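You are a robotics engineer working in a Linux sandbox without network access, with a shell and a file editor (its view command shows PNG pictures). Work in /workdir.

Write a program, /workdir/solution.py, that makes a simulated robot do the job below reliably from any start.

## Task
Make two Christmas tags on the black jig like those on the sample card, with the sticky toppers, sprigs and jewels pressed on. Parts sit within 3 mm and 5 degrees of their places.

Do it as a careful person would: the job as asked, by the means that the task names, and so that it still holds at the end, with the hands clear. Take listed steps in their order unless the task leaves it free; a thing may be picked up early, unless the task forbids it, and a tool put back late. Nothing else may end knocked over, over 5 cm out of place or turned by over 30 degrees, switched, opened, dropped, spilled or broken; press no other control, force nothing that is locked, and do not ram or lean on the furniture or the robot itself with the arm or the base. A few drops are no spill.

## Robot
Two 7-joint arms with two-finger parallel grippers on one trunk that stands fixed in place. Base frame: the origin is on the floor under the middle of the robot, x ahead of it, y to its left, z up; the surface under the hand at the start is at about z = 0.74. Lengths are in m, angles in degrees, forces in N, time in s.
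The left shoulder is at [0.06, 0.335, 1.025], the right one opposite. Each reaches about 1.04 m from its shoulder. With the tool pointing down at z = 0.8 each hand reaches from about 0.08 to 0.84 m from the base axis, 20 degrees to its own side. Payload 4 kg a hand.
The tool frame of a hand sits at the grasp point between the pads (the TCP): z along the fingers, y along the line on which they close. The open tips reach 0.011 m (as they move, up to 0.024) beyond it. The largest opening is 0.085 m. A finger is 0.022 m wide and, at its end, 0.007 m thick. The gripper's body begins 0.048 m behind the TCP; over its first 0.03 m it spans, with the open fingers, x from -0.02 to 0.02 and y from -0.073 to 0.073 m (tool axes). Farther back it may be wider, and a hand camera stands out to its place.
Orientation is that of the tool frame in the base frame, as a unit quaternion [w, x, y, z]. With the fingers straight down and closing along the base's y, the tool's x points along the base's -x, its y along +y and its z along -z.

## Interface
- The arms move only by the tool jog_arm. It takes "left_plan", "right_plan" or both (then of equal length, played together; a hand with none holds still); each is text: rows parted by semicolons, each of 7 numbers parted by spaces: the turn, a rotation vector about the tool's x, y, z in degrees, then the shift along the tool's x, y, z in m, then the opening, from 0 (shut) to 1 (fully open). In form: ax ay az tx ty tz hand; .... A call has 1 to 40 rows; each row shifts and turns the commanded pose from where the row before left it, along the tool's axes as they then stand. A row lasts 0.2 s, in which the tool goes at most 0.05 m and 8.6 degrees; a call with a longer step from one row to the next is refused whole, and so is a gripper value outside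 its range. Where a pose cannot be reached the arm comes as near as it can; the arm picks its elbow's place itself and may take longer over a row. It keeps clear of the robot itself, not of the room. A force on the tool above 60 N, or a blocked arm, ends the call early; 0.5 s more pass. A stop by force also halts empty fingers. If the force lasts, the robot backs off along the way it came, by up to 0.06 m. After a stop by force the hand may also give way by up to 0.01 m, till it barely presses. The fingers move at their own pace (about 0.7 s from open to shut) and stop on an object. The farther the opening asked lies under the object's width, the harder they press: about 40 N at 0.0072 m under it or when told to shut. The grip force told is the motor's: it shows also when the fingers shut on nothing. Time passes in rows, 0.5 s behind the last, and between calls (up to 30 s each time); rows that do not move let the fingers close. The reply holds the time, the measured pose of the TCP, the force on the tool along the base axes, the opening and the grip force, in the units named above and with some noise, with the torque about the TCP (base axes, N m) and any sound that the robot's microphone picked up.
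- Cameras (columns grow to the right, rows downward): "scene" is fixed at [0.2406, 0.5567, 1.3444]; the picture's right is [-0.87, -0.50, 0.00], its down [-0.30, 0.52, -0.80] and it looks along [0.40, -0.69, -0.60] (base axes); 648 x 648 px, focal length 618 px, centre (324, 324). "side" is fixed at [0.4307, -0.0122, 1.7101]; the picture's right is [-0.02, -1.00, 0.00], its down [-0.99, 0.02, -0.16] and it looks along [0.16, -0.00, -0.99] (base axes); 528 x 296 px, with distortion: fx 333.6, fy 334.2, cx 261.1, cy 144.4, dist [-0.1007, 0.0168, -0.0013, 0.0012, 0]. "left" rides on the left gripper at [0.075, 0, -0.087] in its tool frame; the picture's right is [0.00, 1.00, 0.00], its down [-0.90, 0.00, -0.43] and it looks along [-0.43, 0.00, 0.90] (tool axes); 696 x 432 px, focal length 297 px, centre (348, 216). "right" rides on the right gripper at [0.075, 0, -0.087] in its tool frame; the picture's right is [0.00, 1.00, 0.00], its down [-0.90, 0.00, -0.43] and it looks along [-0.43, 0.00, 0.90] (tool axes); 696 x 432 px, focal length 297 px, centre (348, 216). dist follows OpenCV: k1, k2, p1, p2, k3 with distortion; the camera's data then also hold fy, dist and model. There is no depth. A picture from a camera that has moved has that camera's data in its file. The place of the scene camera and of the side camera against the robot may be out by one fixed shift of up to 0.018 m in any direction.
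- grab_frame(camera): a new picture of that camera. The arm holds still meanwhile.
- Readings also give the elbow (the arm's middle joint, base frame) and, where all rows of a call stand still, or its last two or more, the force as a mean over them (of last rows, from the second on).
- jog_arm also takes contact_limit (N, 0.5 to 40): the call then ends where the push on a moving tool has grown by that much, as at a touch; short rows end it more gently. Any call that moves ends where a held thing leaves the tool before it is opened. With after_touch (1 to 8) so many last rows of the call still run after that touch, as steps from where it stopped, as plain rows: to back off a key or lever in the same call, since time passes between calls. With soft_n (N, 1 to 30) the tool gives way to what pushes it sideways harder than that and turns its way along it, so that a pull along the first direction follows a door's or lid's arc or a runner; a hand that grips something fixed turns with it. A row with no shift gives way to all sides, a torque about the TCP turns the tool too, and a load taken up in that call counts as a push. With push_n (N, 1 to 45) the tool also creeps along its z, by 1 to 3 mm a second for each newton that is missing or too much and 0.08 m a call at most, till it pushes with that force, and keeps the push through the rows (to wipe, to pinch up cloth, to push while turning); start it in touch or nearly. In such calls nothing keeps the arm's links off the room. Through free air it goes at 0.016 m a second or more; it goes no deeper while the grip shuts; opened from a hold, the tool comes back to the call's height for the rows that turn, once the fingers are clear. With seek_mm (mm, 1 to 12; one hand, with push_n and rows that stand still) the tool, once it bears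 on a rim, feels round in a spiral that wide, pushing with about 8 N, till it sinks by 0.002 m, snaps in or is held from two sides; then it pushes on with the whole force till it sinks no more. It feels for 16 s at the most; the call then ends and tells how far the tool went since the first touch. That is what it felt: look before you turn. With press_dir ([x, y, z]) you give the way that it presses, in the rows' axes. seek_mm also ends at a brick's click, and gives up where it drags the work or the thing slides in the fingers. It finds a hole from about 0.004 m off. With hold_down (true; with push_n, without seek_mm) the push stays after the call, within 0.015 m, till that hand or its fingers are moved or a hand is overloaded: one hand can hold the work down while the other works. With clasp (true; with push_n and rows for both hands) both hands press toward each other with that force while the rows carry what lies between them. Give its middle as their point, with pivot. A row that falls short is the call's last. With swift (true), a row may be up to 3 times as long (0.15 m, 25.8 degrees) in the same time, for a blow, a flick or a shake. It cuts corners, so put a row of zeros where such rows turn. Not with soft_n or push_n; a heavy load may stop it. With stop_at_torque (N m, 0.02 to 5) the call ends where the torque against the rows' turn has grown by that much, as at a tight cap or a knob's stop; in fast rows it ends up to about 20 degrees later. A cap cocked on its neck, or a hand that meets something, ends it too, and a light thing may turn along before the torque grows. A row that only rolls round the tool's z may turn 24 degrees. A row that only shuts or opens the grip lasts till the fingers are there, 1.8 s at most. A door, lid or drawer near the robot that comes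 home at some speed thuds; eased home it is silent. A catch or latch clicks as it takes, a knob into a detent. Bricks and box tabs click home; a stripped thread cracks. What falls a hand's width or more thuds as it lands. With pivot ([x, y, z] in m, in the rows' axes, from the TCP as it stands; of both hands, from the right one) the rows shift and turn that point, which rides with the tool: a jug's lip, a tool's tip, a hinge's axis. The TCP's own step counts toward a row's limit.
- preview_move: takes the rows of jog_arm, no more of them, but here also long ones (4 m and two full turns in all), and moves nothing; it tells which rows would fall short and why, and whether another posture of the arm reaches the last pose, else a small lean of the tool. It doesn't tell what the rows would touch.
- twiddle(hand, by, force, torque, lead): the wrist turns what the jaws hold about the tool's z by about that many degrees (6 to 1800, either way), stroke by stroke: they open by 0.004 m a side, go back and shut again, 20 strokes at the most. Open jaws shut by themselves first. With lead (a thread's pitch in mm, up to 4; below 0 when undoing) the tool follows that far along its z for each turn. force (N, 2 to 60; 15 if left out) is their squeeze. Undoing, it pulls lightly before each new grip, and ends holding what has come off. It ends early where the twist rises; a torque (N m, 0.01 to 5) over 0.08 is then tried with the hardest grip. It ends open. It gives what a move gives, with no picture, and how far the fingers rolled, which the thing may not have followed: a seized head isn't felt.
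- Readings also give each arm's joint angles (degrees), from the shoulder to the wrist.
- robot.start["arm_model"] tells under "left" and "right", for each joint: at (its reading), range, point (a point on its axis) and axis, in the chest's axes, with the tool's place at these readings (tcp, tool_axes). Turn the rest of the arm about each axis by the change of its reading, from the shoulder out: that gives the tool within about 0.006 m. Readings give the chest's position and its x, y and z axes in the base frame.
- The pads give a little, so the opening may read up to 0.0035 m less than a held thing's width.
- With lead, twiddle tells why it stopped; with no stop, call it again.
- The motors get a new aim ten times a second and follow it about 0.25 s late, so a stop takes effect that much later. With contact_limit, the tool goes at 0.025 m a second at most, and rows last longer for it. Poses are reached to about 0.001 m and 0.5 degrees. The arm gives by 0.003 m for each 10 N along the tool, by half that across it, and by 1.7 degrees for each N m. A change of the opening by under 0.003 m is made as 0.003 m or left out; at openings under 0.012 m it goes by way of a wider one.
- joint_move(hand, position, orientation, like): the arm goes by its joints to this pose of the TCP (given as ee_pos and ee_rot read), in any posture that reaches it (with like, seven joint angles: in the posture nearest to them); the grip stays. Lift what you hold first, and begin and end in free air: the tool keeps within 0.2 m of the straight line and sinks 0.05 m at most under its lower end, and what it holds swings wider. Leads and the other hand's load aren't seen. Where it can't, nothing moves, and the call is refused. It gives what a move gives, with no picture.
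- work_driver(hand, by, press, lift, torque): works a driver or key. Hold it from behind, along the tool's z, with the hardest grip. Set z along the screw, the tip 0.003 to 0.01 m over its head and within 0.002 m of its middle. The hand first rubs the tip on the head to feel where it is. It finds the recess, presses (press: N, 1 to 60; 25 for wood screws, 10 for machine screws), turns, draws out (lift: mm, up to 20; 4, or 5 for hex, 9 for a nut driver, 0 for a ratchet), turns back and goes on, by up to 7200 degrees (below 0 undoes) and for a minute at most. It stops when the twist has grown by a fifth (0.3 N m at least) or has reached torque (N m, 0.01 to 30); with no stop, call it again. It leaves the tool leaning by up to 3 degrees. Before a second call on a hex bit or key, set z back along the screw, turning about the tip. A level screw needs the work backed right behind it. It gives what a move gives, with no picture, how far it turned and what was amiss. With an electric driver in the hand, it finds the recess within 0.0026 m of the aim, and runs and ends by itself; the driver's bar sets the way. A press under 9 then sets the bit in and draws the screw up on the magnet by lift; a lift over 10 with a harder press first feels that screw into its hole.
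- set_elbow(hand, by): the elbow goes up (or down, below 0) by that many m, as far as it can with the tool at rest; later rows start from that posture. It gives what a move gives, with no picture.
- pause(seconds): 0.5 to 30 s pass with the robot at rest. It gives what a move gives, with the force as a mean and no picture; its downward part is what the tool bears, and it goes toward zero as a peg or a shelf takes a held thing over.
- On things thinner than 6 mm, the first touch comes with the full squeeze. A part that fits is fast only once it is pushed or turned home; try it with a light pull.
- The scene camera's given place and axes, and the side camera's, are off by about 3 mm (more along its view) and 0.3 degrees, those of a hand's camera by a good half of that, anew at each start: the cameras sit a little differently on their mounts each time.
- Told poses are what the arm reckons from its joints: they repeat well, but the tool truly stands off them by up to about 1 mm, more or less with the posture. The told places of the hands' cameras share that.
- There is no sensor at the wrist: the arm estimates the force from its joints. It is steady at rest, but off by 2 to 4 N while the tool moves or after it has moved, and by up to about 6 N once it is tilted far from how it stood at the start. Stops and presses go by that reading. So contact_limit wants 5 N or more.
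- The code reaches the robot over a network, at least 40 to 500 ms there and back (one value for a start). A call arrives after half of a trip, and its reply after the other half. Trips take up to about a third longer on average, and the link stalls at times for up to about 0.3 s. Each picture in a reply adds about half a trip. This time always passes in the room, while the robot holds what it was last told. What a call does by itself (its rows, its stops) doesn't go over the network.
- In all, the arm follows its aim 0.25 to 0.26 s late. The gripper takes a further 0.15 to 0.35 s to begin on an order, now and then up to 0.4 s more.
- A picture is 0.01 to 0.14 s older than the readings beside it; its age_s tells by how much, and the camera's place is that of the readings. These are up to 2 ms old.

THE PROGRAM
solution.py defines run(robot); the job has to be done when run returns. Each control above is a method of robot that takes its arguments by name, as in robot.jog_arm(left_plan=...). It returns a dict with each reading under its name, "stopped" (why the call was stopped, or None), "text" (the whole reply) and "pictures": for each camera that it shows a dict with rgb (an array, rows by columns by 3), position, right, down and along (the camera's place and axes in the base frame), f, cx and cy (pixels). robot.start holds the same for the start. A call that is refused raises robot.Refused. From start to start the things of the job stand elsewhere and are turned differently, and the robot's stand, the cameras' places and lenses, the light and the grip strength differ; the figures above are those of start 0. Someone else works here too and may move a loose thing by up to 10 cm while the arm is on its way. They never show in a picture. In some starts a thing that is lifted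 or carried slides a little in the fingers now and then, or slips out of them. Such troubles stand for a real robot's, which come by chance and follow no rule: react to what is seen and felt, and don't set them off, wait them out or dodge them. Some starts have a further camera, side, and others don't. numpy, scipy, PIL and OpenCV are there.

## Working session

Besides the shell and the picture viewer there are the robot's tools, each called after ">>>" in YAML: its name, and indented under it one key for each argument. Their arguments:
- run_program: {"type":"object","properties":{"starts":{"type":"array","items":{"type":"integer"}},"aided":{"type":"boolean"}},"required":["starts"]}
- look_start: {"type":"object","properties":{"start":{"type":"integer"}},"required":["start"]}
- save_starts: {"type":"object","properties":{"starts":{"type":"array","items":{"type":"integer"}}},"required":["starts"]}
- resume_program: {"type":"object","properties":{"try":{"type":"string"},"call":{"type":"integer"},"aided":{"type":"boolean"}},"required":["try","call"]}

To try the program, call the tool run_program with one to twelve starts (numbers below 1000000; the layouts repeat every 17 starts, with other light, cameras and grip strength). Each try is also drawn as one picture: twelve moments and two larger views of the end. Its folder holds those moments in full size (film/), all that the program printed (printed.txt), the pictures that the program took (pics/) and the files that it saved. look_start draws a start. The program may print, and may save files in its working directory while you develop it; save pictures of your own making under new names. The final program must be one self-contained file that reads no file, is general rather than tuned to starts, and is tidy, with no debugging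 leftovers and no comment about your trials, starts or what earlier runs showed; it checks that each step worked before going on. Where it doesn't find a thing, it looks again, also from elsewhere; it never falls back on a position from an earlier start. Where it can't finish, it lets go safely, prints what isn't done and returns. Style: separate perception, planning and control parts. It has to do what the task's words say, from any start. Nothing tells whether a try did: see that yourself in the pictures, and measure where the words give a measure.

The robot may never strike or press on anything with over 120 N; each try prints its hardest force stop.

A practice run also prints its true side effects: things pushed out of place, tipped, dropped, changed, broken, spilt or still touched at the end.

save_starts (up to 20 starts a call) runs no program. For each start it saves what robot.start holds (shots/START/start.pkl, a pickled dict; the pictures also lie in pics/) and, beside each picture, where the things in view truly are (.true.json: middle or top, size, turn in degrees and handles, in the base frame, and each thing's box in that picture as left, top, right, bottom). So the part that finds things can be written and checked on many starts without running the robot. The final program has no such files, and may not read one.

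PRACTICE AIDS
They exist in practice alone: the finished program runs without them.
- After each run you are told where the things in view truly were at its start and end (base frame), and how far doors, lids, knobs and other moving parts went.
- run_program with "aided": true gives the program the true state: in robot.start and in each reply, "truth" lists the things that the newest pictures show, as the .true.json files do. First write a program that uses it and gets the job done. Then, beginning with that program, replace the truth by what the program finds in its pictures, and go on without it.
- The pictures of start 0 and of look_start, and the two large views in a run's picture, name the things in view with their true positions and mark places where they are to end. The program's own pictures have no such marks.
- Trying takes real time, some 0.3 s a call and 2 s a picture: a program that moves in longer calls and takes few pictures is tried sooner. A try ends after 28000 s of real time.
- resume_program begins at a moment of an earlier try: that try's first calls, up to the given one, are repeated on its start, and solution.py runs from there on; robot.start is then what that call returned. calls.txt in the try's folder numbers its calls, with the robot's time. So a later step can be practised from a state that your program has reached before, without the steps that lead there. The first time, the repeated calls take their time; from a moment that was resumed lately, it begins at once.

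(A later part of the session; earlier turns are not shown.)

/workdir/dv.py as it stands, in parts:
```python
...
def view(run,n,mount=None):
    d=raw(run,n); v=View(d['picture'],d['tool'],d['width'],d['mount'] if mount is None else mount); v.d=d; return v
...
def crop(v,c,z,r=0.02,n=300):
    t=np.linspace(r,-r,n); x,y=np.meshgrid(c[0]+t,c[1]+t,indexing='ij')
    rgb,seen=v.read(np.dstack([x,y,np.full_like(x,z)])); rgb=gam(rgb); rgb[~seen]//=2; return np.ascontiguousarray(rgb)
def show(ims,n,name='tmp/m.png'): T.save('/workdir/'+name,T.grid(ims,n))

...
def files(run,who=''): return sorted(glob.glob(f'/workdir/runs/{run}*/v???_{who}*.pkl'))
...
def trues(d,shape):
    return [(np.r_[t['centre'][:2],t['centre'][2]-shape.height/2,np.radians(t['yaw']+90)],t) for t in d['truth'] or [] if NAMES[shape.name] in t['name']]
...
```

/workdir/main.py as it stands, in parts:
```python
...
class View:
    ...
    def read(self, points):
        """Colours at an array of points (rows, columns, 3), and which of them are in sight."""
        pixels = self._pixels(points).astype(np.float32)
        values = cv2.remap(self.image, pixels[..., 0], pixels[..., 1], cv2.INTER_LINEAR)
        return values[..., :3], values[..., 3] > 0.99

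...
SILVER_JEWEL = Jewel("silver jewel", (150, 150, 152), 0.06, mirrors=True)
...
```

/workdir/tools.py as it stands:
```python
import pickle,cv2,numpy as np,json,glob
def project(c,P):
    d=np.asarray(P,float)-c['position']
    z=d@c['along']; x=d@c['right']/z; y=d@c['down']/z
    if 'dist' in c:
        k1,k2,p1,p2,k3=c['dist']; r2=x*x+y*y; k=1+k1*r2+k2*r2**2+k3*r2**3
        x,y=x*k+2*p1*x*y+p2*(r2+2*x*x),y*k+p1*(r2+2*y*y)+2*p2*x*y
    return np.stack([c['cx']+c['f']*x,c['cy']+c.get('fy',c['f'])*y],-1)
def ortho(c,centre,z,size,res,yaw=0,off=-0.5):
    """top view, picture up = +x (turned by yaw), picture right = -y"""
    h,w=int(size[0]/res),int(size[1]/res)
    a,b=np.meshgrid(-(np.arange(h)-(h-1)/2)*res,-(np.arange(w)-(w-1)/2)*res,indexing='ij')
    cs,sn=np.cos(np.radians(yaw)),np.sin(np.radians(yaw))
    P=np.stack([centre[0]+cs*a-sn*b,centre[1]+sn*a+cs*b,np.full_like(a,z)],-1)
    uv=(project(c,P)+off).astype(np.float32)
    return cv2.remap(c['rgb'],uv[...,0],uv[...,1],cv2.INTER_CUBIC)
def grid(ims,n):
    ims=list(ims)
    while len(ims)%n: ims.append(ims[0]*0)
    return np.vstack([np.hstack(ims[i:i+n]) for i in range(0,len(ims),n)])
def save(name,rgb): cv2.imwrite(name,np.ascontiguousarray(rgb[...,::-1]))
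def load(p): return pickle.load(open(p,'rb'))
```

```bash
cd /workdir && cat src/f_job.py; cat dev.py dv.py
```

```text
# --------------------------------------------------------------------------------------
# The job
# --------------------------------------------------------------------------------------

PRESS_FORCE = 18.0
OVERSHOOT = 6 * MM  # how far past a surface the hand aims so as to feel it
TRIES = 6
BENCH_DEPTH = 0.26  # beyond the jig's middle stand the leaflets
SEARCH_SPOTS = [(0.04, 0.19), (0.1, 0.27), (-0.04, 0.27), (0.04, 0.08), (-0.08, 0.12), (0.04, -0.05), (0.04, -0.19)]
SAMPLE_TAGS = {RAINBOW_TAG: [0.006, 0.043, CARD_TOP, 0], BURGUNDY_TAG: [0.006, -0.043, CARD_TOP, 0]}
SAMPLE_STATIONS = [(180, 0, 0, 0.09), (0, 0.03, 0, 0.06), (0, 0, 0, 0.09), (180, 0, 0.04, 0.09), (0, 0, 0.04, 0.07),
                   (0, 0, -0.04, 0.07), (180, 0, -0.04, 0.09)]
LEVELS = TABLE + np.array([PEDESTAL_TOP, 11 * MM, 0])
LOOSE_SHAPES = list(dict.fromkeys(part.shape for part in TAGS + sum(TRIMMINGS.values(), [])))


@dataclass(eq=False)
class Task:
    """One part to put in its place: a tag on its pad, or a trimming on its tag."""
    part: Part
    base: "Task"        # the task of the tag under it; None for a tag
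    place: np.ndarray   # in the frame of the tag, or of the jig
    pose: np.ndarray = None
    done: bool = False

    def __str__(self):
        return self.part.shape.name + (f" on the {self.base}" if self.base else "")


class Job:
    def __init__(self, robot):
        self.robot = robot
        self.arms = {side: Arm(robot, side) for side in (1, -1)}
        self.jig = self.card = None
        self.tasks = []
        self.board_yaw = {1: 0.0, -1: 0.0}
        self.last_held_at = None

    def arm(self, side):
        """The arm of this side, with the other one out of its way."""
        self.arms[-side].park()
        return self.arms[side]

    def side_of(self, point):
        return 1 if point[1] > self.jig[1] else -1

    def target(self, task):
        return compose(task.base.pose if task.base else self.jig, task.place)

    # ---- Getting to know the bench ----

    def find_fixture(self, shape, spots):
        """Look down on spots in turn till the shape is seen."""
        for x, y in spots:
            arm = self.arm(1 if y > 0 else -1)
            view = arm.look_from(np.array([x, y, TABLE + 0.22, easy_yaw(arm.side, (x, y))]))
            found = search(shape, view, np.array([x + 0.05, y, TABLE, 0]), 0.22, np.radians(32))
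            if found and found[0][1] > SURE:
                return found[0][0]
        raise Trouble(f"the {shape.name} was not found")

    def calibrate(self, arm):
        """Learn the arm's height error by touching a pad, and its camera's place from views of
        the jig with the hand turned different ways."""
        pad = compose(self.jig, [0, arm.side * PAD_OFFSET, PAD_TOP + tip_reach(0), 0])
        arm.travel(pad + [0, 0, 0.025, 0], 0)
        if not arm.feel_down(pad[2] - 0.02, step=4 * MM):
            raise Trouble("the jig was not felt")
        arm.rise_to(arm.pose[2] + 3 * MM)
        if not arm.feel_down(arm.pose[2] - 3 * MM - OVERSHOOT):
            raise Trouble("the jig was not felt")
        arm.set_height(arm.pose[2] - pad[2])

        rows, places, yaws = [], [], []
        for yaw in np.radians([0, 180, 90, 135, 45]):
            view = arm.look_from(self.jig + [0, 0, 0.125, arm.side * yaw])
            pose = refine(JIG, [view], track(JIG, view, self.jig, reach=12 * MM, swing=np.radians(3))[0], free_height=True)
            if JIG.quality(view, pose) > SURE:
                rows.append(np.c_[-view.tool[1], np.eye(3)[:, :2]])
                places.append(pose[:3] - TABLE * UP)
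                yaws.append(pose[3])
            if len(rows) == 2:
                solution = np.linalg.lstsq(np.vstack(rows), np.concatenate(places), rcond=None)[0]
                arm.mount_error = solution[:3]
                self.jig = np.r_[solution[3:], TABLE, np.mean(yaws)]
                return
        raise Trouble("the jig was not seen clearly")

    def read_sample(self, tag):
        """Add the tasks for one tag, with the places that its trimmings have on the sample."""
        kinds = TRIMMINGS[tag.shape]
        guess = compose(self.card, SAMPLE_TAGS[tag.shape])
        arm, views = self.arm(self.side_of(guess)), []
        for yaw, dx, dy, z in SAMPLE_STATIONS:
            views.append(arm.look_from(np.r_[guess[:2] + [dx, dy], TABLE + z, np.radians(yaw)]))
            found = len(views) > 2 and read_trimmings(tag.shape, [part.shape for part in kinds], views, guess)
            if found:
                sample, poses = found
                base = Task(tag, None, np.array([0, np.sign(relative(self.card, sample)[1]) * PAD_OFFSET, PAD_TOP, 0]))
                self.tasks += [base] + [Task(part, base, relative(sample, pose)) for part, pose in zip(kinds, poses)]
                return
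        raise Trouble(f"the sample of the {tag.shape.name} could not be read")

    def prepare(self):
        for arm in self.arms.values():
            arm.unfold()
        self.jig = self.find_fixture(JIG, [(0.55, -0.02), (0.5, 0.15), (0.5, -0.2), (0.65, 0.1), (0.4, -0.05)])
        spots = self.jig[:2] + [(0.08, 0), (0.08, 0.08), (0.08, -0.08), (0, 0.2), (0, -0.2)]
        self.card = self.find_fixture(SAMPLE_CARD, spots)
        for tag in TAGS[::-1]:
            self.calibrate(self.arm(self.side_of(compose(self.card, SAMPLE_TAGS[tag.shape]))))
            self.read_sample(tag)

    # ---- Finding a loose part ----

    def is_free(self, shape, view, pose):
        """Whether a sighting is of a loose part: on the bench, not of the sample, and not laid already."""
        if relative(self.jig, pose)[0] > BENCH_DEPTH or lies_on(self.card, along_sight(view, shape, pose, TABLE + CARD_TOP)):
            return False
        laid = [task.pose for task in self.tasks if task.part.shape is shape and task.pose is not None]
        return all(apart(along_sight(view, shape, pose, other[2]), other) > 6 * MM for other in laid)

    def sightings(self, shape, side):
        """Yield (arm, view, pose) wherever the shape seems to lie, looking from more and more places."""
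        spots = [compose(self.jig, [x, side * y, 0, 0]) for x, y in SEARCH_SPOTS]
        if self.last_held_at is not None:
            spots.insert(0, self.last_held_at)
        for spot in spots:
            arm = self.arm(side if abs(spot[1] - self.jig[1]) < 0.06 else self.side_of(spot))
            view = arm.look_from(np.r_[spot[:2], TABLE + 0.15, arm.side * np.pi / 2])
            tried = []
            for levels, yaw_range in ((LEVELS[:1], np.radians(24)), (LEVELS, np.pi)):
                found = [item for z in levels
                         for item in search(shape, view, np.r_[spot[:2], z, self.board_yaw[side]], 0.2, yaw_range, 6)]
                for pose, quality in sorted(found, key=lambda item: -item[1]):
                    level = along_sight(view, shape, pose, TABLE)
                    if quality > LIKELY and self.is_free(shape, view, pose) and all(apart(level, p) > 5 * MM for p in tried):
                        tried.append(level)
                        yield arm, view, pose

    def plan(self, arm, task, source, neighbours):
        """The best transfer that the arm can make, or None."""
        target, raised = self.target(task), abs(source[2] - LEVELS[0]) < 1 * MM
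        laid = [(other.part.shape, other.pose) for other in self.tasks if other.base and other.pose is not None]
        fixed = np.vstack([footprints(laid)] + [pin_footprints(compose(self.jig, [0, y, 0, 0])) for y in (-PAD_OFFSET, PAD_OFFSET)])
        refused = []
        for plan in plan_transfers(task.part, arm.side, source, target, np.vstack([fixed, neighbours]), fixed, raised):
            ends = [compose(end, plan.grip.pose) for end in (source + [0, 0, 0, plan.spin], target)]
            yaws = np.array([end[3] for end in ends])
            if any(np.abs(wrap(yaws - other)).max() < np.radians(10) for other in refused):
                continue
            if arm.can_reach([(end + [0, 0, z, 0], plan.grip.pitch) for end in ends for z in (0.02, 0, 0.02)]):
                return plan
            refused.append(yaws)
            if len(refused) > 12:
                break
        return None

    def approach(self, arm, task, view, guess):
        """Hover over a sighting and look again. Returns the part's pose and a plan, or None."""
        shape = task.part.shape
        neighbours = footprints((other, pose) for other in LOOSE_SHAPES
                                for pose, quality in search(other, view, np.r_[guess[:2], LEVELS[0], guess[3]], 0.09)
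                                if quality > SURE and apart(pose, guess) > shape.radius / 2 + 6 * MM)
        plan = self.plan(arm, task, guess, neighbours)
        if plan is None:
            return None
        sightings = []
        for go_there in (self.stand_aside, self.hover):
            go_there(arm, plan, guess)
            close = arm.look()
            starts = np.vstack([along_sight(view, shape, guess, z) for z in LEVELS])
            found = [item for start in starts for item in search(shape, close, start, 10 * MM, np.radians(8), 1)]
            pose, quality = max(found, key=lambda item: item[1], default=(None, 0))
            if quality < LIKELY:
                return None
            sightings.append((close, pose))
        pose = triangulate(shape, sightings)
        qualities = [shape.quality(seen, pose) for seen, _ in sightings]
        if (max(qualities) < SURE or min(qualities) < LIKELY
                or not TABLE - 4 * MM < pose[2] < LEVELS[0] + 9 * MM or not self.is_free(shape, close, pose)):
            return None
        if abs(pose[2] - LEVELS[0]) < 2.5 * MM:
            pose = refine(shape, [close], along_sight(close, shape, pose, LEVELS[0]), 0.4 * MM)
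        if abs(pose[2] - guess[2]) > 1 * MM or pose[2] != LEVELS[0]:
            plan = self.plan(arm, task, pose, neighbours)
        return plan and (pose, plan)

    def stand_aside(self, arm, plan, pose):
        """Go to where the part is seen from another angle than from right over it."""
        tcp = compose(np.r_[pose[:2], LEVELS[0] + 0.04, pose[3] + plan.spin], plan.grip.pose)
        ways = [compose(tcp, [0, dy, 0, 0]) for dy in (-0.055, 0.055)]
        arm.travel(min(ways, key=lambda way: apart(way, SHOULDER * [1, arm.side, 1])), MAX_OPENING)

    def hover(self, arm, plan, pose):
        """Bring the opened fingers over a part, clear of anything on a pedestal."""
        tcp = compose(np.r_[pose[:2], LEVELS[0] + 0.02, pose[3] + plan.spin], plan.grip.pose)
        arm.opening = min(plan.grip.width + 2 * APPROACH_GAP, MAX_OPENING)
        if apart(tcp, arm.pose) > 5 * MM or abs(wrap(tcp[3] - arm.pose[3])) > np.radians(10):
            arm.move(*arm.route(tcp, plan.grip.pitch, tcp[2] + 0.02))
        else:
            arm.move((tcp, plan.grip.pitch))

    # ---- Handling a part ----

    def take(self, task):
        """Find the part and grip it. Returns the arm and the plan, with the grip as it came to be."""
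        shape, side = task.part.shape, self.side_of(self.target(task))
        for arm, view, guess in self.sightings(shape, side):
            found = self.approach(arm, task, view, guess)
            if found:
                break
        else:
            raise Trouble("it was not found within reach")
        pose, plan = found
        if shape.symmetry == 1 and pose[2] == LEVELS[0]:
            self.board_yaw[side] = pose[3]
        self.hover(arm, plan, pose)
        pose = pose + [0, 0, 0, plan.spin]
        self.last_held_at = pose
        tcp = compose(pose, plan.grip.pose)
        arm.settle(np.r_[tcp[:2], arm.pose[2], tcp[3]], 0.8 * MM)
        if pose[2] == LEVELS[0]:
            if arm.feel_down(tcp[2], step=4 * MM) and arm.pose[2] > tcp[2] + 1.5 * MM:
                raise Trouble("the fingers met something on the way down")
            arm.settle(tcp, 0.6 * MM)
        else:
            lengthening = tip_reach(plan.grip.width) - tip_reach(arm.width)
            arm.feel_down(tcp[2] + 3 * MM, step=4 * MM)
            if arm.feel_down(tcp[2] - 2 * MM - OVERSHOOT):
                if arm.pose[2] > tcp[2] + 2.5 * MM:
                    raise Trouble("the fingers met something on the way down")
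                tcp[2] = arm.pose[2] + lengthening + TIP_CLEARANCE
                pose[2] = tcp[2] - plan.grip.pose[2]
            arm.settle(tcp, 0.3 * MM)
        if not arm.grasp(plan.grip.width):
            raise Trouble("the fingers did not close on it")
        plan.grip.pose = relative(pose, arm.pose)
        return arm, plan

    def sight_in_hand(self, arm, shape, grip):
        """Look at the held part and correct the grip for how it lies between the fingers."""
        view = arm.look()
        expected = compose(arm.pose, inverse(grip.pose))
        pose, quality = track(shape.in_hand, view, expected, reach=7 * MM, swing=np.radians(15))
        if quality < LIKELY:
            raise Trouble("it was not seen between the fingers")
        grip.pose = relative(pose, arm.pose)

    def lay(self, arm, task, plan):
        """Carry the held part to its place, line it up by sight and set it down."""
        shape, grip = task.part.shape, plan.grip
        target = compose(self.target(task), plan.offset)
        carry = LEVELS[0] + 0.016 + grip.pose[2]
        try:
            arm.move(*arm.route(compose(target, grip.pose) + [0, 0, 0.011, 0], grip.pitch, carry), step=0.02)
            self.sight_in_hand(arm, shape, grip)
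            for dx, dy in MM * np.array([(0, 0), (0, 1), (0, -1), (1, 0), (-1, 0)]):
                aim = target + np.r_[turn(target[3] + grip.pose[3]) @ [dx, dy, 0], 0]
                arm.settle(compose(aim, grip.pose) + [0, 0, 8 * MM, 0])
                tcp = compose(aim, grip.pose)
                arm.feel_down(tcp[2] + 3 * MM, step=2 * MM)
                if arm.pose[2] < tcp[2] + 4 * MM and task.base:
                    self.sight_in_hand(arm, shape, grip)
                    tcp = compose(aim, grip.pose)
                    arm.settle(tcp + [0, 0, 3 * MM, 0])
                arm.feel_down(tcp[2] - OVERSHOOT)
                if not arm.holding():
                    raise Trouble("it slipped from the fingers")
                if arm.pose[2] < tcp[2] + (2.5 if task.base else 1.5) * MM:
                    break
                arm.rise_to(tcp[2] + 8 * MM)
            else:
                raise Trouble("it would not go down in its place")
        finally:
            self.last_held_at = arm.pose
        arm.release()

    def inspect(self, arm, task):
        """Look at the task's place. Sets the poses of the tag and the part; returns whether it is there."""
        target = self.target(task)
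        for dy, yaw in ((0, 0), (0.03, 0), (0, np.pi / 2), (0, np.pi)):
            tag = task.base or task
            middle = (self.target(tag) + target) / 2
            view = arm.look_from(np.r_[middle[:2] + [0.03 * np.cos(yaw), dy], TABLE + 0.085, arm.side * yaw])
            pose, quality = track(tag.part.shape, view, self.target(tag), reach=3 * MM, swing=np.radians(3))
            if quality < SURE:
                continue
            if task.base:
                tag.pose = pose
                pose, quality = track(task.part.shape, view, self.target(task))
            if quality > SURE:
                error = relative(self.target(task), pose)
                if np.hypot(*error[:2]) < PLACE_TOLERANCE and abs(error[3]) < TURN_TOLERANCE:
                    task.pose = pose
                    return True
        return False

    def press(self, arm, task):
        """Press a trimming down with the shut fingertips."""
        shape = task.part.shape
        tcp = compose(task.pose, np.r_[shape.cover.mean(axis=0)[:2], shape.height + tip_reach(0), 0])
        tcp[3] = easy_yaw(arm.side, tcp)
        arm.travel(tcp + [0, 0, 6 * MM, 0], 0)
        if not arm.feel_down(tcp[2] - OVERSHOOT, step=2 * MM):
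            raise Trouble("it was not felt in its place")
        force, z = arm.push(PRESS_FORCE, rows=10)
        if force < 0.6 * PRESS_FORCE or abs(z - tcp[2]) > 2.5 * MM:
            raise Trouble("it could not be pressed flat")

    def let_go(self):
        """Set down what a hand holds, open it and lift it clear."""
        for arm in self.arms.values():
            if arm.held_width is not None and arm.holding():
                arm.feel_down(TABLE + tip_reach(arm.width), step=2 * MM)
            arm.release(APPROACH_GAP)
            arm.rise_to(arm.CLEAR_HEIGHT)

    def carry_out(self, task):
        self.last_held_at = None
        for _ in range(TRIES):
            try:
                if task.pose is None:
                    arm, plan = self.take(task)
                    self.lay(arm, task, plan)
                    if not self.inspect(arm, task):
                        raise Trouble("it is not in its place")
                if task.base:
                    self.press(self.arm(self.side_of(task.pose)), task)
                task.done = True
                return
            except (Trouble, self.robot.Refused) as trouble:
                print(f"{task}: {trouble}")
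                self.let_go()

    def run(self):
        try:
            self.prepare()
            for task in sorted(self.tasks, key=lambda task: task.part.step):
                if task.base is None or task.base.done:
                    self.carry_out(task)
        except (Trouble, self.robot.Refused) as trouble:
            print(f"Stopped: {trouble}")
        self.let_go()
        for arm in self.arms.values():
            arm.park()
        missing = [str(task) for task in self.tasks if not task.done]
        print("Not done: " + ", ".join(missing) if missing or not self.tasks else "Both tags are made.")


def run(robot):
    Job(robot).run()


# ======== development logging (not part of the final program) ========
import pickle, time as _time
def _f(p): return None if p is None else '(%.1f %.1f %.1f %.1f)' % (*(np.array(p[:3]) * 1e3), np.degrees(wrap(p[3])))
_STATE = {'n': 0, 'truth': None, 'tag': ''}
_NAMES = {'berry sprig': 'berry', 'fir sprig': 'fir sprig', 'white topper': 'white joy', 'gold topper': 'gold joy', 'silver jewel': 'silver jewel', 'gold jewel': 'gold jewel', 'rainbow tag': 'thick rainbow', 'burgundy tag': 'thick burgundy'}
def _truth(shape, pose):
    c = [t for t in _STATE['truth'] or [] if _NAMES.get(shape.name, '#') in t['name']]
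    if not c: return ''
    t = min(c, key=lambda t: apart(t['centre'], pose))
    return 'TRUE %s z0 %s yaw %s tilt %s' % (t['centre'][:2], t['foot_top_z'][0], t['yaw'] + 90, t['tilt'])
class _Robot:
    def __init__(s, r): s._r = r; s.start = r.start; s.Refused = r.Refused
    def __getattr__(s, k):
        f = getattr(s._r, k)
        def g(**a):
            r = f(**a)
            _STATE['calls'] = _STATE.get('calls', 0) + (k != 'preview_move')
            h = 'left' if 'left_plan' in a or a.get('hand') == 'left' else 'right'
            if k in ('jog_arm', 'joint_move'):
                rows = a.get(h + '_plan', '').split(';')
                with open('log.txt', 'a') as o: print(_STATE['calls'], r['clock'], h, len(rows), {x: y for x, y in a.items() if 'plan' not in x and k == 'jog_arm'}, r[h + '_ee_pos'], 'F', r[h + '_wrist_force'], 'w', r[h + '_grip_width'], r[h + '_grip_force'], 'j', r[h + '_joint angles'], (r['stopped'] or '')[:90], file=o)
            if k == 'grab_frame': _STATE['truth'] = r.get('truth')
            elif k == 'preview_move':
                if 'fall short' in r['text']: print('      preview:', r['text'][:260].replace('\n', ' '))
            elif r.get('stopped') and 'as much as was asked' not in r['stopped']: print('      STOP t=%s' % r['clock'], r['stopped'])
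            return r
        return g
def _wrap(cls, name, after):
    f = getattr(cls, name)
    def g(self, *a, **k):
        r = f(self, *a, **k); after(self, r, *a, **k); return r
    setattr(cls, name, g)
_look = Arm.look
def _look2(self):
    picture = dict(self.robot.grab_frame(camera=self.name)["pictures"][self.name])
    picture["position"] = np.array(picture["position"]) - self.height_error * UP
    import inspect as _i
    who = [f.function for f in _i.stack()[1:3] if f.function not in ('look_from',)][0]
    _STATE['n'] += 1
    small = dict(picture); small['rgb'] = cv2.imencode('.png', picture['rgb'])[1]
    pickle.dump(dict(picture=small, tool=self.tool, width=self.width, mount=self.mount_error, truth=_STATE['truth'], who=who, task=_STATE['tag'], side=self.side), open('v%03d_%s.pkl' % (_STATE['n'], who), 'wb'))
    return View(picture, self.tool, self.width, self.mount_error)
Arm.look = _look2
_wrap(Job, 'find_fixture', lambda s, r, sh, sp: print(sh.name, _f(r)))
_wrap(Job, 'calibrate', lambda s, r, a: print('calib', a.name, 'h %.1f' % (a.height_error * 1e3), 'mount', (a.mount_error * 1e3).round(1), 'jig', _f(s.jig), 't', a.reading['clock']))
_wrap(Job, 'read_sample', lambda s, r, t: print('sample v%d' % _STATE['n'], [(str(k.part.shape.name), _f(k.place)) for k in s.tasks if (k.base or k).part is t]))
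_wrap(Job, 'approach', lambda s, r, a, t, v, g: print('   approach v%d' % _STATE['n'], _f(g), '->', r and (_f(r[0]), 'grip', _f(r[1].grip.pose), 'pitch %.0f spin %.0f' % (np.degrees(r[1].grip.pitch), np.degrees(r[1].spin)), 'off', _f(r[1].offset)), _truth(t.part.shape, g)))
_wrap(Arm, 'grasp', lambda s, r, w: print('   grasp', r, 'want %.1f got %.1f force %s' % (w * 1e3, s.width * 1e3, s.reading[s.name + '_grip_force']), 'at', _f(s.pose), 'j', s.reading[s.name + '_joint angles']))
_wrap(Arm, 'push', lambda s, r, *a, **k: print('   push %.1f N z %.1f' % (r[0], r[1] * 1e3)))
_wrap(Arm, 'release', lambda s, r, *a, **k: None)
_track, _tri = track, triangulate
def track(shape, view, guess, **k):
    p, q = _track(shape, view, guess, **k)
    print('      track v%d' % _STATE['n'], shape.name, 'rel', _f(relative(guess, p)), 'abs', _f(p), 'q %.2f' % q, _truth(shape, p))
    return p, q
def triangulate(shape, s):
    p = _tri(shape, s); print('      tri', _f(p), 'q', ['%.2f' % shape.quality(v, p) for v, _ in s]); return p
_feel = Arm.feel_down
def _feel2(self, z, **k):
    r = _feel(self, z, **k)
    if r: print('      touch at %.1f (to %.1f)' % (self.pose[2] * 1e3, z * 1e3), _f(self.pose), self.reading[self.name + '_wrist_force'])
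    return r
Arm.feel_down = _feel2
_co = Job.carry_out
def _co2(self, task):
    _STATE['tag'] = str(task); print('==', task, _f(self.target(task)), 't', max(a.reading['clock'] for a in self.arms.values()), 'cpu %.0f' % _time.process_time()); _co(self, task)
Job.carry_out = _co2
def run(robot):
    job = Job(_Robot(robot)); job.run()
    pickle.dump([(str(t), t.place, t.pose) for t in job.tasks], open('tasks.pkl', 'wb'))
import sys,glob,pickle; sys.path.insert(0,'/workdir')
from main import *
import tools as T
def raw(run,n):
    f=glob.glob(f'/workdir/runs/{run}*/v{n:03d}_*.pkl')[0] if isinstance(n,int) else n
    d=pickle.load(open(f,'rb')); d['picture']['rgb']=cv2.imdecode(d['picture']['rgb'],1); return d
def view(run,n,mount=None):
    d=raw(run,n); v=View(d['picture'],d['tool'],d['width'],d['mount'] if mount is None else mount); v.d=d; return v
def fmt(p): return '(%.1f %.1f %.1f %.1f)'%(*(np.array(p[:3])*1e3),np.degrees(p[3]))
def gam(im,g=0.7): return (255*(np.clip(im,0,255)/255)**g).astype(np.uint8)
def crop(v,c,z,r=0.02,n=300):
    t=np.linspace(r,-r,n); x,y=np.meshgrid(c[0]+t,c[1]+t,indexing='ij')
    rgb,seen=v.read(np.dstack([x,y,np.full_like(x,z)])); rgb=gam(rgb); rgb[~seen]//=2; return np.ascontiguousarray(rgb)
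def show(ims,n,name='tmp/m.png'): T.save('/workdir/'+name,T.grid(ims,n))

NAMES={'berry sprig': 'berry', 'fir sprig': 'fir sprig', 'white topper': 'white joy', 'gold topper': 'gold joy', 'silver jewel': 'silver jewel', 'gold jewel': 'gold jewel', 'rainbow tag': 'thick rainbow', 'burgundy tag': 'thick burgundy'}
SH={s.name:s for s in LOOSE_SHAPES}
def files(run,who=''): return sorted(glob.glob(f'/workdir/runs/{run}*/v???_{who}*.pkl'))
def shape_of(d): return SH[d['task'].split(' on ')[0]]
def trues(d,shape):
    return [(np.r_[t['centre'][:2],t['centre'][2]-shape.height/2,np.radians(t['yaw']+90)],t) for t in d['truth'] or [] if NAMES[shape.name] in t['name']]
def nearest(d,shape,p):
    c=trues(d,shape); return min(c,key=lambda t:apart(t[0],p)) if c else (None,None)
```

View /workdir/start0/pics/000_scene.png

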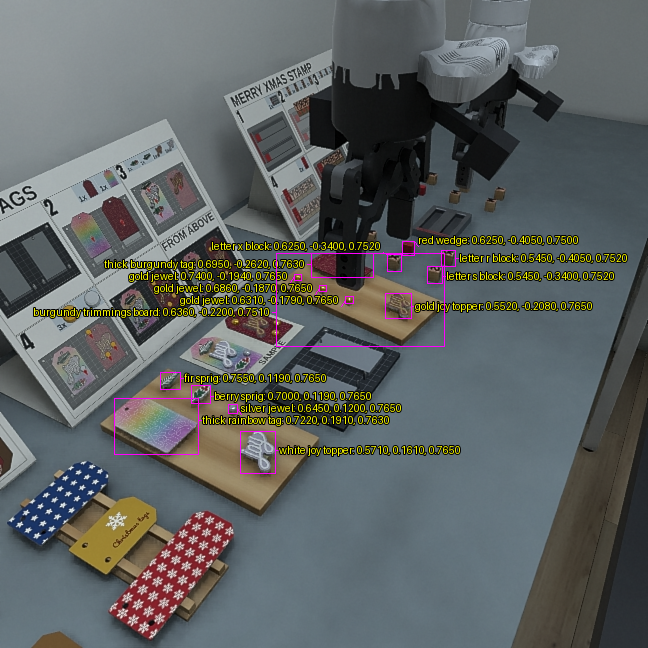

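```bash
cd /workdir && ls runs runs/009_start1 | head -60; ls shots | head -40; cat tools.py | head -60; cat py
```

```text
runs:
002_start0
003_start0
004_start11
005_start11
006_start11
007_start0
008_start0
009_start1
009_start2
009_start3
009_start4
010_start4
011_start4

runs/009_start1:
calls.txt
film
film.png
log.txt
pics
printed.txt
solution.py
tasks.pkl
v001_find_fixture.pkl
v002_find_fixture.pkl
v003_calibrate.pkl
v004_calibrate.pkl
v005_read_sample.pkl
v006_read_sample.pkl
v007_read_sample.pkl
v008_calibrate.pkl
v009_calibrate.pkl
v010_read_sample.pkl
v011_read_sample.pkl
v012_read_sample.pkl
v013_sightings.pkl
v014_approach.pkl
v015_approach.pkl
v016_sight_in_hand.pkl
v017_inspect.pkl
v018_sightings.pkl
v019_approach.pkl
v020_approach.pkl
v021_sight_in_hand.pkl
v022_inspect.pkl
v023_sightings.pkl
v024_approach.pkl
v025_approach.pkl
v026_sight_in_hand.pkl
v027_sight_in_hand.pkl
v028_inspect.pkl
v029_sightings.pkl
v030_approach.pkl
v031_approach.pkl
v032_sight_in_hand.pkl
v033_sight_in_hand.pkl
v034_inspect.pkl
v035_sightings.pkl
v036_approach.pkl
0
1
10
11
12
13
14
15
16
2
3
4
5
6
7
8
9
import pickle,cv2,numpy as np,json,glob
def project(c,P):
    d=np.asarray(P,float)-c['position']
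    z=d@c['along']; x=d@c['right']/z; y=d@c['down']/z
    if 'dist' in c:
        k1,k2,p1,p2,k3=c['dist']; r2=x*x+y*y; k=1+k1*r2+k2*r2**2+k3*r2**3
        x,y=x*k+2*p1*x*y+p2*(r2+2*x*x),y*k+p1*(r2+2*y*y)+2*p2*x*y
    return np.stack([c['cx']+c['f']*x,c['cy']+c.get('fy',c['f'])*y],-1)
def ortho(c,centre,z,size,res,yaw=0,off=-0.5):
    """top view, picture up = +x (turned by yaw), picture right = -y"""
    h,w=int(size[0]/res),int(size[1]/res)
    a,b=np.meshgrid(-(np.arange(h)-(h-1)/2)*res,-(np.arange(w)-(w-1)/2)*res,indexing='ij')
    cs,sn=np.cos(np.radians(yaw)),np.sin(np.radians(yaw))
    P=np.stack([centre[0]+cs*a-sn*b,centre[1]+sn*a+cs*b,np.full_like(a,z)],-1)
    uv=(project(c,P)+off).astype(np.float32)
    return cv2.remap(c['rgb'],uv[...,0],uv[...,1],cv2.INTER_CUBIC)
def grid(ims,n):
    ims=list(ims)
    while len(ims)%n: ims.append(ims[0]*0)
    return np.vstack([np.hstack(ims[i:i+n]) for i in range(0,len(ims),n)])
def save(name,rgb): cv2.imwrite(name,np.ascontiguousarray(rgb[...,::-1]))
def load(p): return pickle.load(open(p,'rb'))
#!/bin/bash
cd /workdir; PYTHONPATH=$PYTHONPATH:/workdir exec python3 "$@"
```

```bash
cd /workdir && cat > tmp/l1.py <<'E'
import json,glob,numpy as np
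for s in range(17):
    things={}
    for f in glob.glob(f'shots/{s}/pics/*.true.json')+glob.glob(f'shots/{s}/*.true.json'):
        d=json.load(open(f))
        for t in (d if isinstance(d,list) else d.get('things',d)):
            things[(t['name'],tuple(t['centre']))]=t
    T=list(things.values())
    if s==0: print([t['name'] for t in T]); print(T[0])
    for b in [t for t in T if 'board' in t['name']]:
        a=np.radians(b['yaw']); R=np.array([[np.cos(a),np.sin(a)],[-np.sin(a),np.cos(a)]])
        out=[]
        for t in sorted(T,key=lambda t:t['name']):
            r=R@(np.array(t['centre'][:2])-b['centre'][:2])
            if t is not b and np.abs(r).max()<0.13 and any(k in t['name'] for k in ('jewel','sprig','topper','thick')) and np.abs(r).min()<0.07: out.append('%s(%d,%d,%d)'%(t['name'][:7],*(r*1e3).round(),t['yaw']-b['yaw']))
        print(s,b['name'][:4],b['centre'][:2],b['yaw'],' '.join(out))
E
./py tmp/l1.py
```

```text
['thick rainbow tag', 'white joy topper', 'fir sprig', 'berry sprig', 'silver jewel', 'thick burgundy tag', 'gold joy topper', 'gold jewel', 'gold jewel', 'gold jewel', 'letter s block', 'letter r block', 'letter x block', 'burgundy trimmings board', 'red wedge', 'letter e block']
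{'name': 'thick rainbow tag', 'centre': [0.722, 0.191, 0.763], 'size': [0.058, 0.106, 0.002], 'yaw': -91.0, 'tilt': 0, 'foot_top_z': [0.762, 0.764], 'box': [349, 276, 384, 324]}
0 burg [0.636, -0.22] -98.0 gold je(-40,99,0) gold je(-40,45,0) gold je(-40,-11,0) gold jo(0,-85,0) thick b(33,64,0)
1 rain [0.624, 0.209] -90.0 berry s(39,45,0) fir spr(38,100,0) silver (40,-10,0) thick r(-33,65,0) white j(0,-85,0)
1 burg [0.649, -0.174] -81.0 gold je(-41,100,0) gold je(-40,45,0) gold je(-40,-10,0) gold jo(1,-85,0) thick b(33,66,0)
2 burg [0.652, -0.262] -89.0 gold je(-39,100,0) gold je(-39,45,0) gold je(-40,-10,0) gold jo(0,-85,0) thick b(33,64,0)
2 rain [0.595, 0.108] -98.0 berry s(40,44,0) fir spr(40,99,0) silver (40,-11,0) thick r(-32,65,0) white j(0,-85,0)
3 burg [0.726, -0.164] -85.0 gold je(-39,100,0) gold je(-39,45,0) gold je(-39,-11,0) gold jo(1,-85,0) thick b(33,64,0)
3 rain [0.664, 0.217] -86.0 berry s(40,44,0) fir spr(40,99,0) silver (40,-11,0) thick r(-33,64,0) white j(0,-85,0)
4 rain [0.608, 0.051] -93.0 berry s(39,46,0) fir spr(38,100,0) silver (40,-9,0) thick r(-33,65,0) white j(0,-85,0)
4 burg [0.558, -0.313] -101.0 gold je(-40,100,0) gold je(-40,45,0) gold je(-41,-10,0) gold jo(-1,-85,0) thick b(33,65,0)
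5 burg [0.545, -0.175] -85.0 gold je(-40,100,0) gold je(-40,45,0) gold je(-40,-10,0) gold jo(0,-84,0) thick b(33,65,0)
6 rain [0.675, 0.172] -93.0 berry s(39,45,0) fir spr(38,100,0) silver (40,-10,0) thick r(-33,64,0) white j(0,-85,0)
6 burg [0.673, -0.229] -88.0 gold je(-41,99,0) gold je(-40,44,0) gold je(-39,-11,0) gold jo(1,-85,0) thick b(32,65,0)
7 burg [0.583, -0.211] -90.0 gold je(-41,99,0) gold je(-40,44,0) gold je(-40,-11,0) gold jo(0,-85,0) thick b(33,65,0)
8 rain [0.647, 0.101] -93.0 berry s(40,45,0) fir spr(38,100,0) silver (40,-10,0) thick r(-33,64,0) white j(0,-85,0)
8 burg [0.592, -0.262] -95.0 gold je(-39,100,0) gold je(-39,45,0) gold je(-40,-10,0) gold jo(-1,-85,0) thick b(34,64,0)
9 burg [0.569, -0.223] -82.0 gold je(-39,100,0) gold je(-40,46,0) gold je(-40,-10,0) gold jo(-1,-85,0) thick b(33,65,0)
9 rain [0.534, 0.158] -86.0 berry s(39,45,0) fir spr(38,100,0) silver (39,-10,0) thick r(-34,64,0) white j(0,-85,0)
10 rain [0.674, 0.257] -90.0 berry s(40,45,0) fir spr(39,100,0) silver (40,-10,0) thick r(-33,66,0) white j(-1,-85,0)
11 burg [0.593, -0.234] -88.0 gold je(-41,99,0) gold je(-40,44,0) gold je(-40,-11,0) gold jo(0,-85,0) thick b(32,65,0)
11 rain [0.502, 0.155] -81.0 berry s(39,44,0) fir spr(38,100,0) silver (40,-10,0) thick r(-33,65,0) white j(0,-85,0)
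12 burg [0.58, -0.227] -95.0 gold je(-41,100,0) gold je(-40,45,0) gold je(-40,-11,0) gold jo(-1,-85,0) thick b(33,64,0)
12 rain [0.556, 0.147] -89.0 berry s(40,45,0) fir spr(39,100,0) silver (40,-10,0) thick r(-33,66,0) white j(0,-85,0)
13 burg [0.643, -0.277] -92.0 gold je(-40,100,0) gold je(-40,45,0) gold je(-40,-10,0) gold jo(0,-85,0) thick b(33,65,0)
13 rain [0.682, 0.113] -92.0 berry s(39,45,0) fir spr(39,100,0) silver (40,-10,0) thick r(-33,65,0) white j(1,-85,0)
14 rain [0.523, 0.11] -86.0 berry s(40,45,0) fir spr(40,99,0) silver (40,-10,0) thick r(-33,65,0) white j(0,-85,0)
14 burg [0.542, -0.271] -102.0 gold je(-41,100,0) gold je(-40,45,0) gold je(-40,-10,0) gold jo(1,-86,0) thick b(32,65,0)
15 rain [0.564, 0.261] -96.0 berry s(39,45,0) fir spr(39,100,0) silver (40,-10,0) thick r(-33,65,0) white j(0,-84,0)
15 burg [0.697, -0.129] -84.0 gold je(-40,100,0) gold je(-39,45,0) gold je(-40,-10,0) gold jo(-1,-85,0) thick b(33,65,0)
16 rain [0.65, 0.125] -89.0 berry s(40,44,0) fir spr(39,99,0) silver (40,-11,0) thick r(-33,65,0) white j(0,-85,0)
16 burg [0.654, -0.269] -87.0 gold je(-41,99,0) gold je(-41,45,0) gold je(-41,-10,0) gold jo(1,-85,0) thick b(31,65,0)
```

```bash
cd /workdir && cat > tmp/s1.py <<'E'
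from dv import *
ims=[];rows=[]
for run in ['007_start0','008_start0','009_start1','009_start2','009_start3','009_start4']:
    k=0
    for f in files(run):
        d=pickle.load(open(f,'rb'))
        if d['who'] not in ('sightings','approach','inspect'): continue
        tr=trues(d,SILVER_JEWEL)
        if not tr: continue
        v=view(run,f); p,t=tr[0]
        dist=np.linalg.norm(v.origin-p[:3])
        rgb,seen=v.read(p[None,None,:3])
        if dist>0.33 or not seen.all(): continue
        rows.append((run,f,p,dist,t))
print(len(rows))
import collections
print(collections.Counter((r[0],tuple(r[4]['centre']),r[4]['tilt']) for r in rows))
pickle.dump(rows,open('tmp/silver_rows.pkl','wb'))
rng=np.random.default_rng(0)
sel=sorted(rng.choice(len(rows),min(48,len(rows)),replace=False))
for i in sel:
    run,f,p,dist,t=rows[i]; v=view(run,f)
    c=crop(v,p,p[2]+0.004,0.016,160); cv2.putText(c,'%s %s %d'%(run[-1],f.split('/v')[-1][:3],dist*1e3),(2,12),0,0.4,(255,255,0),1); ims.append(c)
show(ims,8)
E
./py tmp/s1.py
```

```text
162
Counter({('009_start4', (0.596, 0.012, 0.765), 0): 25, ('009_start3', (0.656, 0.176, 0.765), 0): 24, ('009_start1', (0.614, 0.169, 0.765), 0): 21, ('008_start0', (0.645, 0.12, 0.765), 0): 17, ('009_start4', (0.597, 0.012, 0.765), 0): 14, ('009_start2', (0.579, 0.07, 0.765), 0): 13, ('008_start0', (0.608, 0.01, 0.769), 12): 12, ('009_start2', (0.543, -0.046, 0.761), 0): 9, ('009_start4', (0.541, -0.095, 0.761), 0): 8, ('009_start2', (0.579, 0.069, 0.765), 0): 7, ('009_start3', (0.596, 0.049, 0.761), 0): 4, ('008_start0', (0.607, 0.017, 0.766), 0): 2, ('008_start0', (0.606, 0.016, 0.766), 0): 2, ('008_start0', (0.607, 0.015, 0.766), 0): 2, ('009_start1', (0.591, 0.05, 0.761), 0): 1, ('009_start3', (0.596, 0.051, 0.761), 0): 1})
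```

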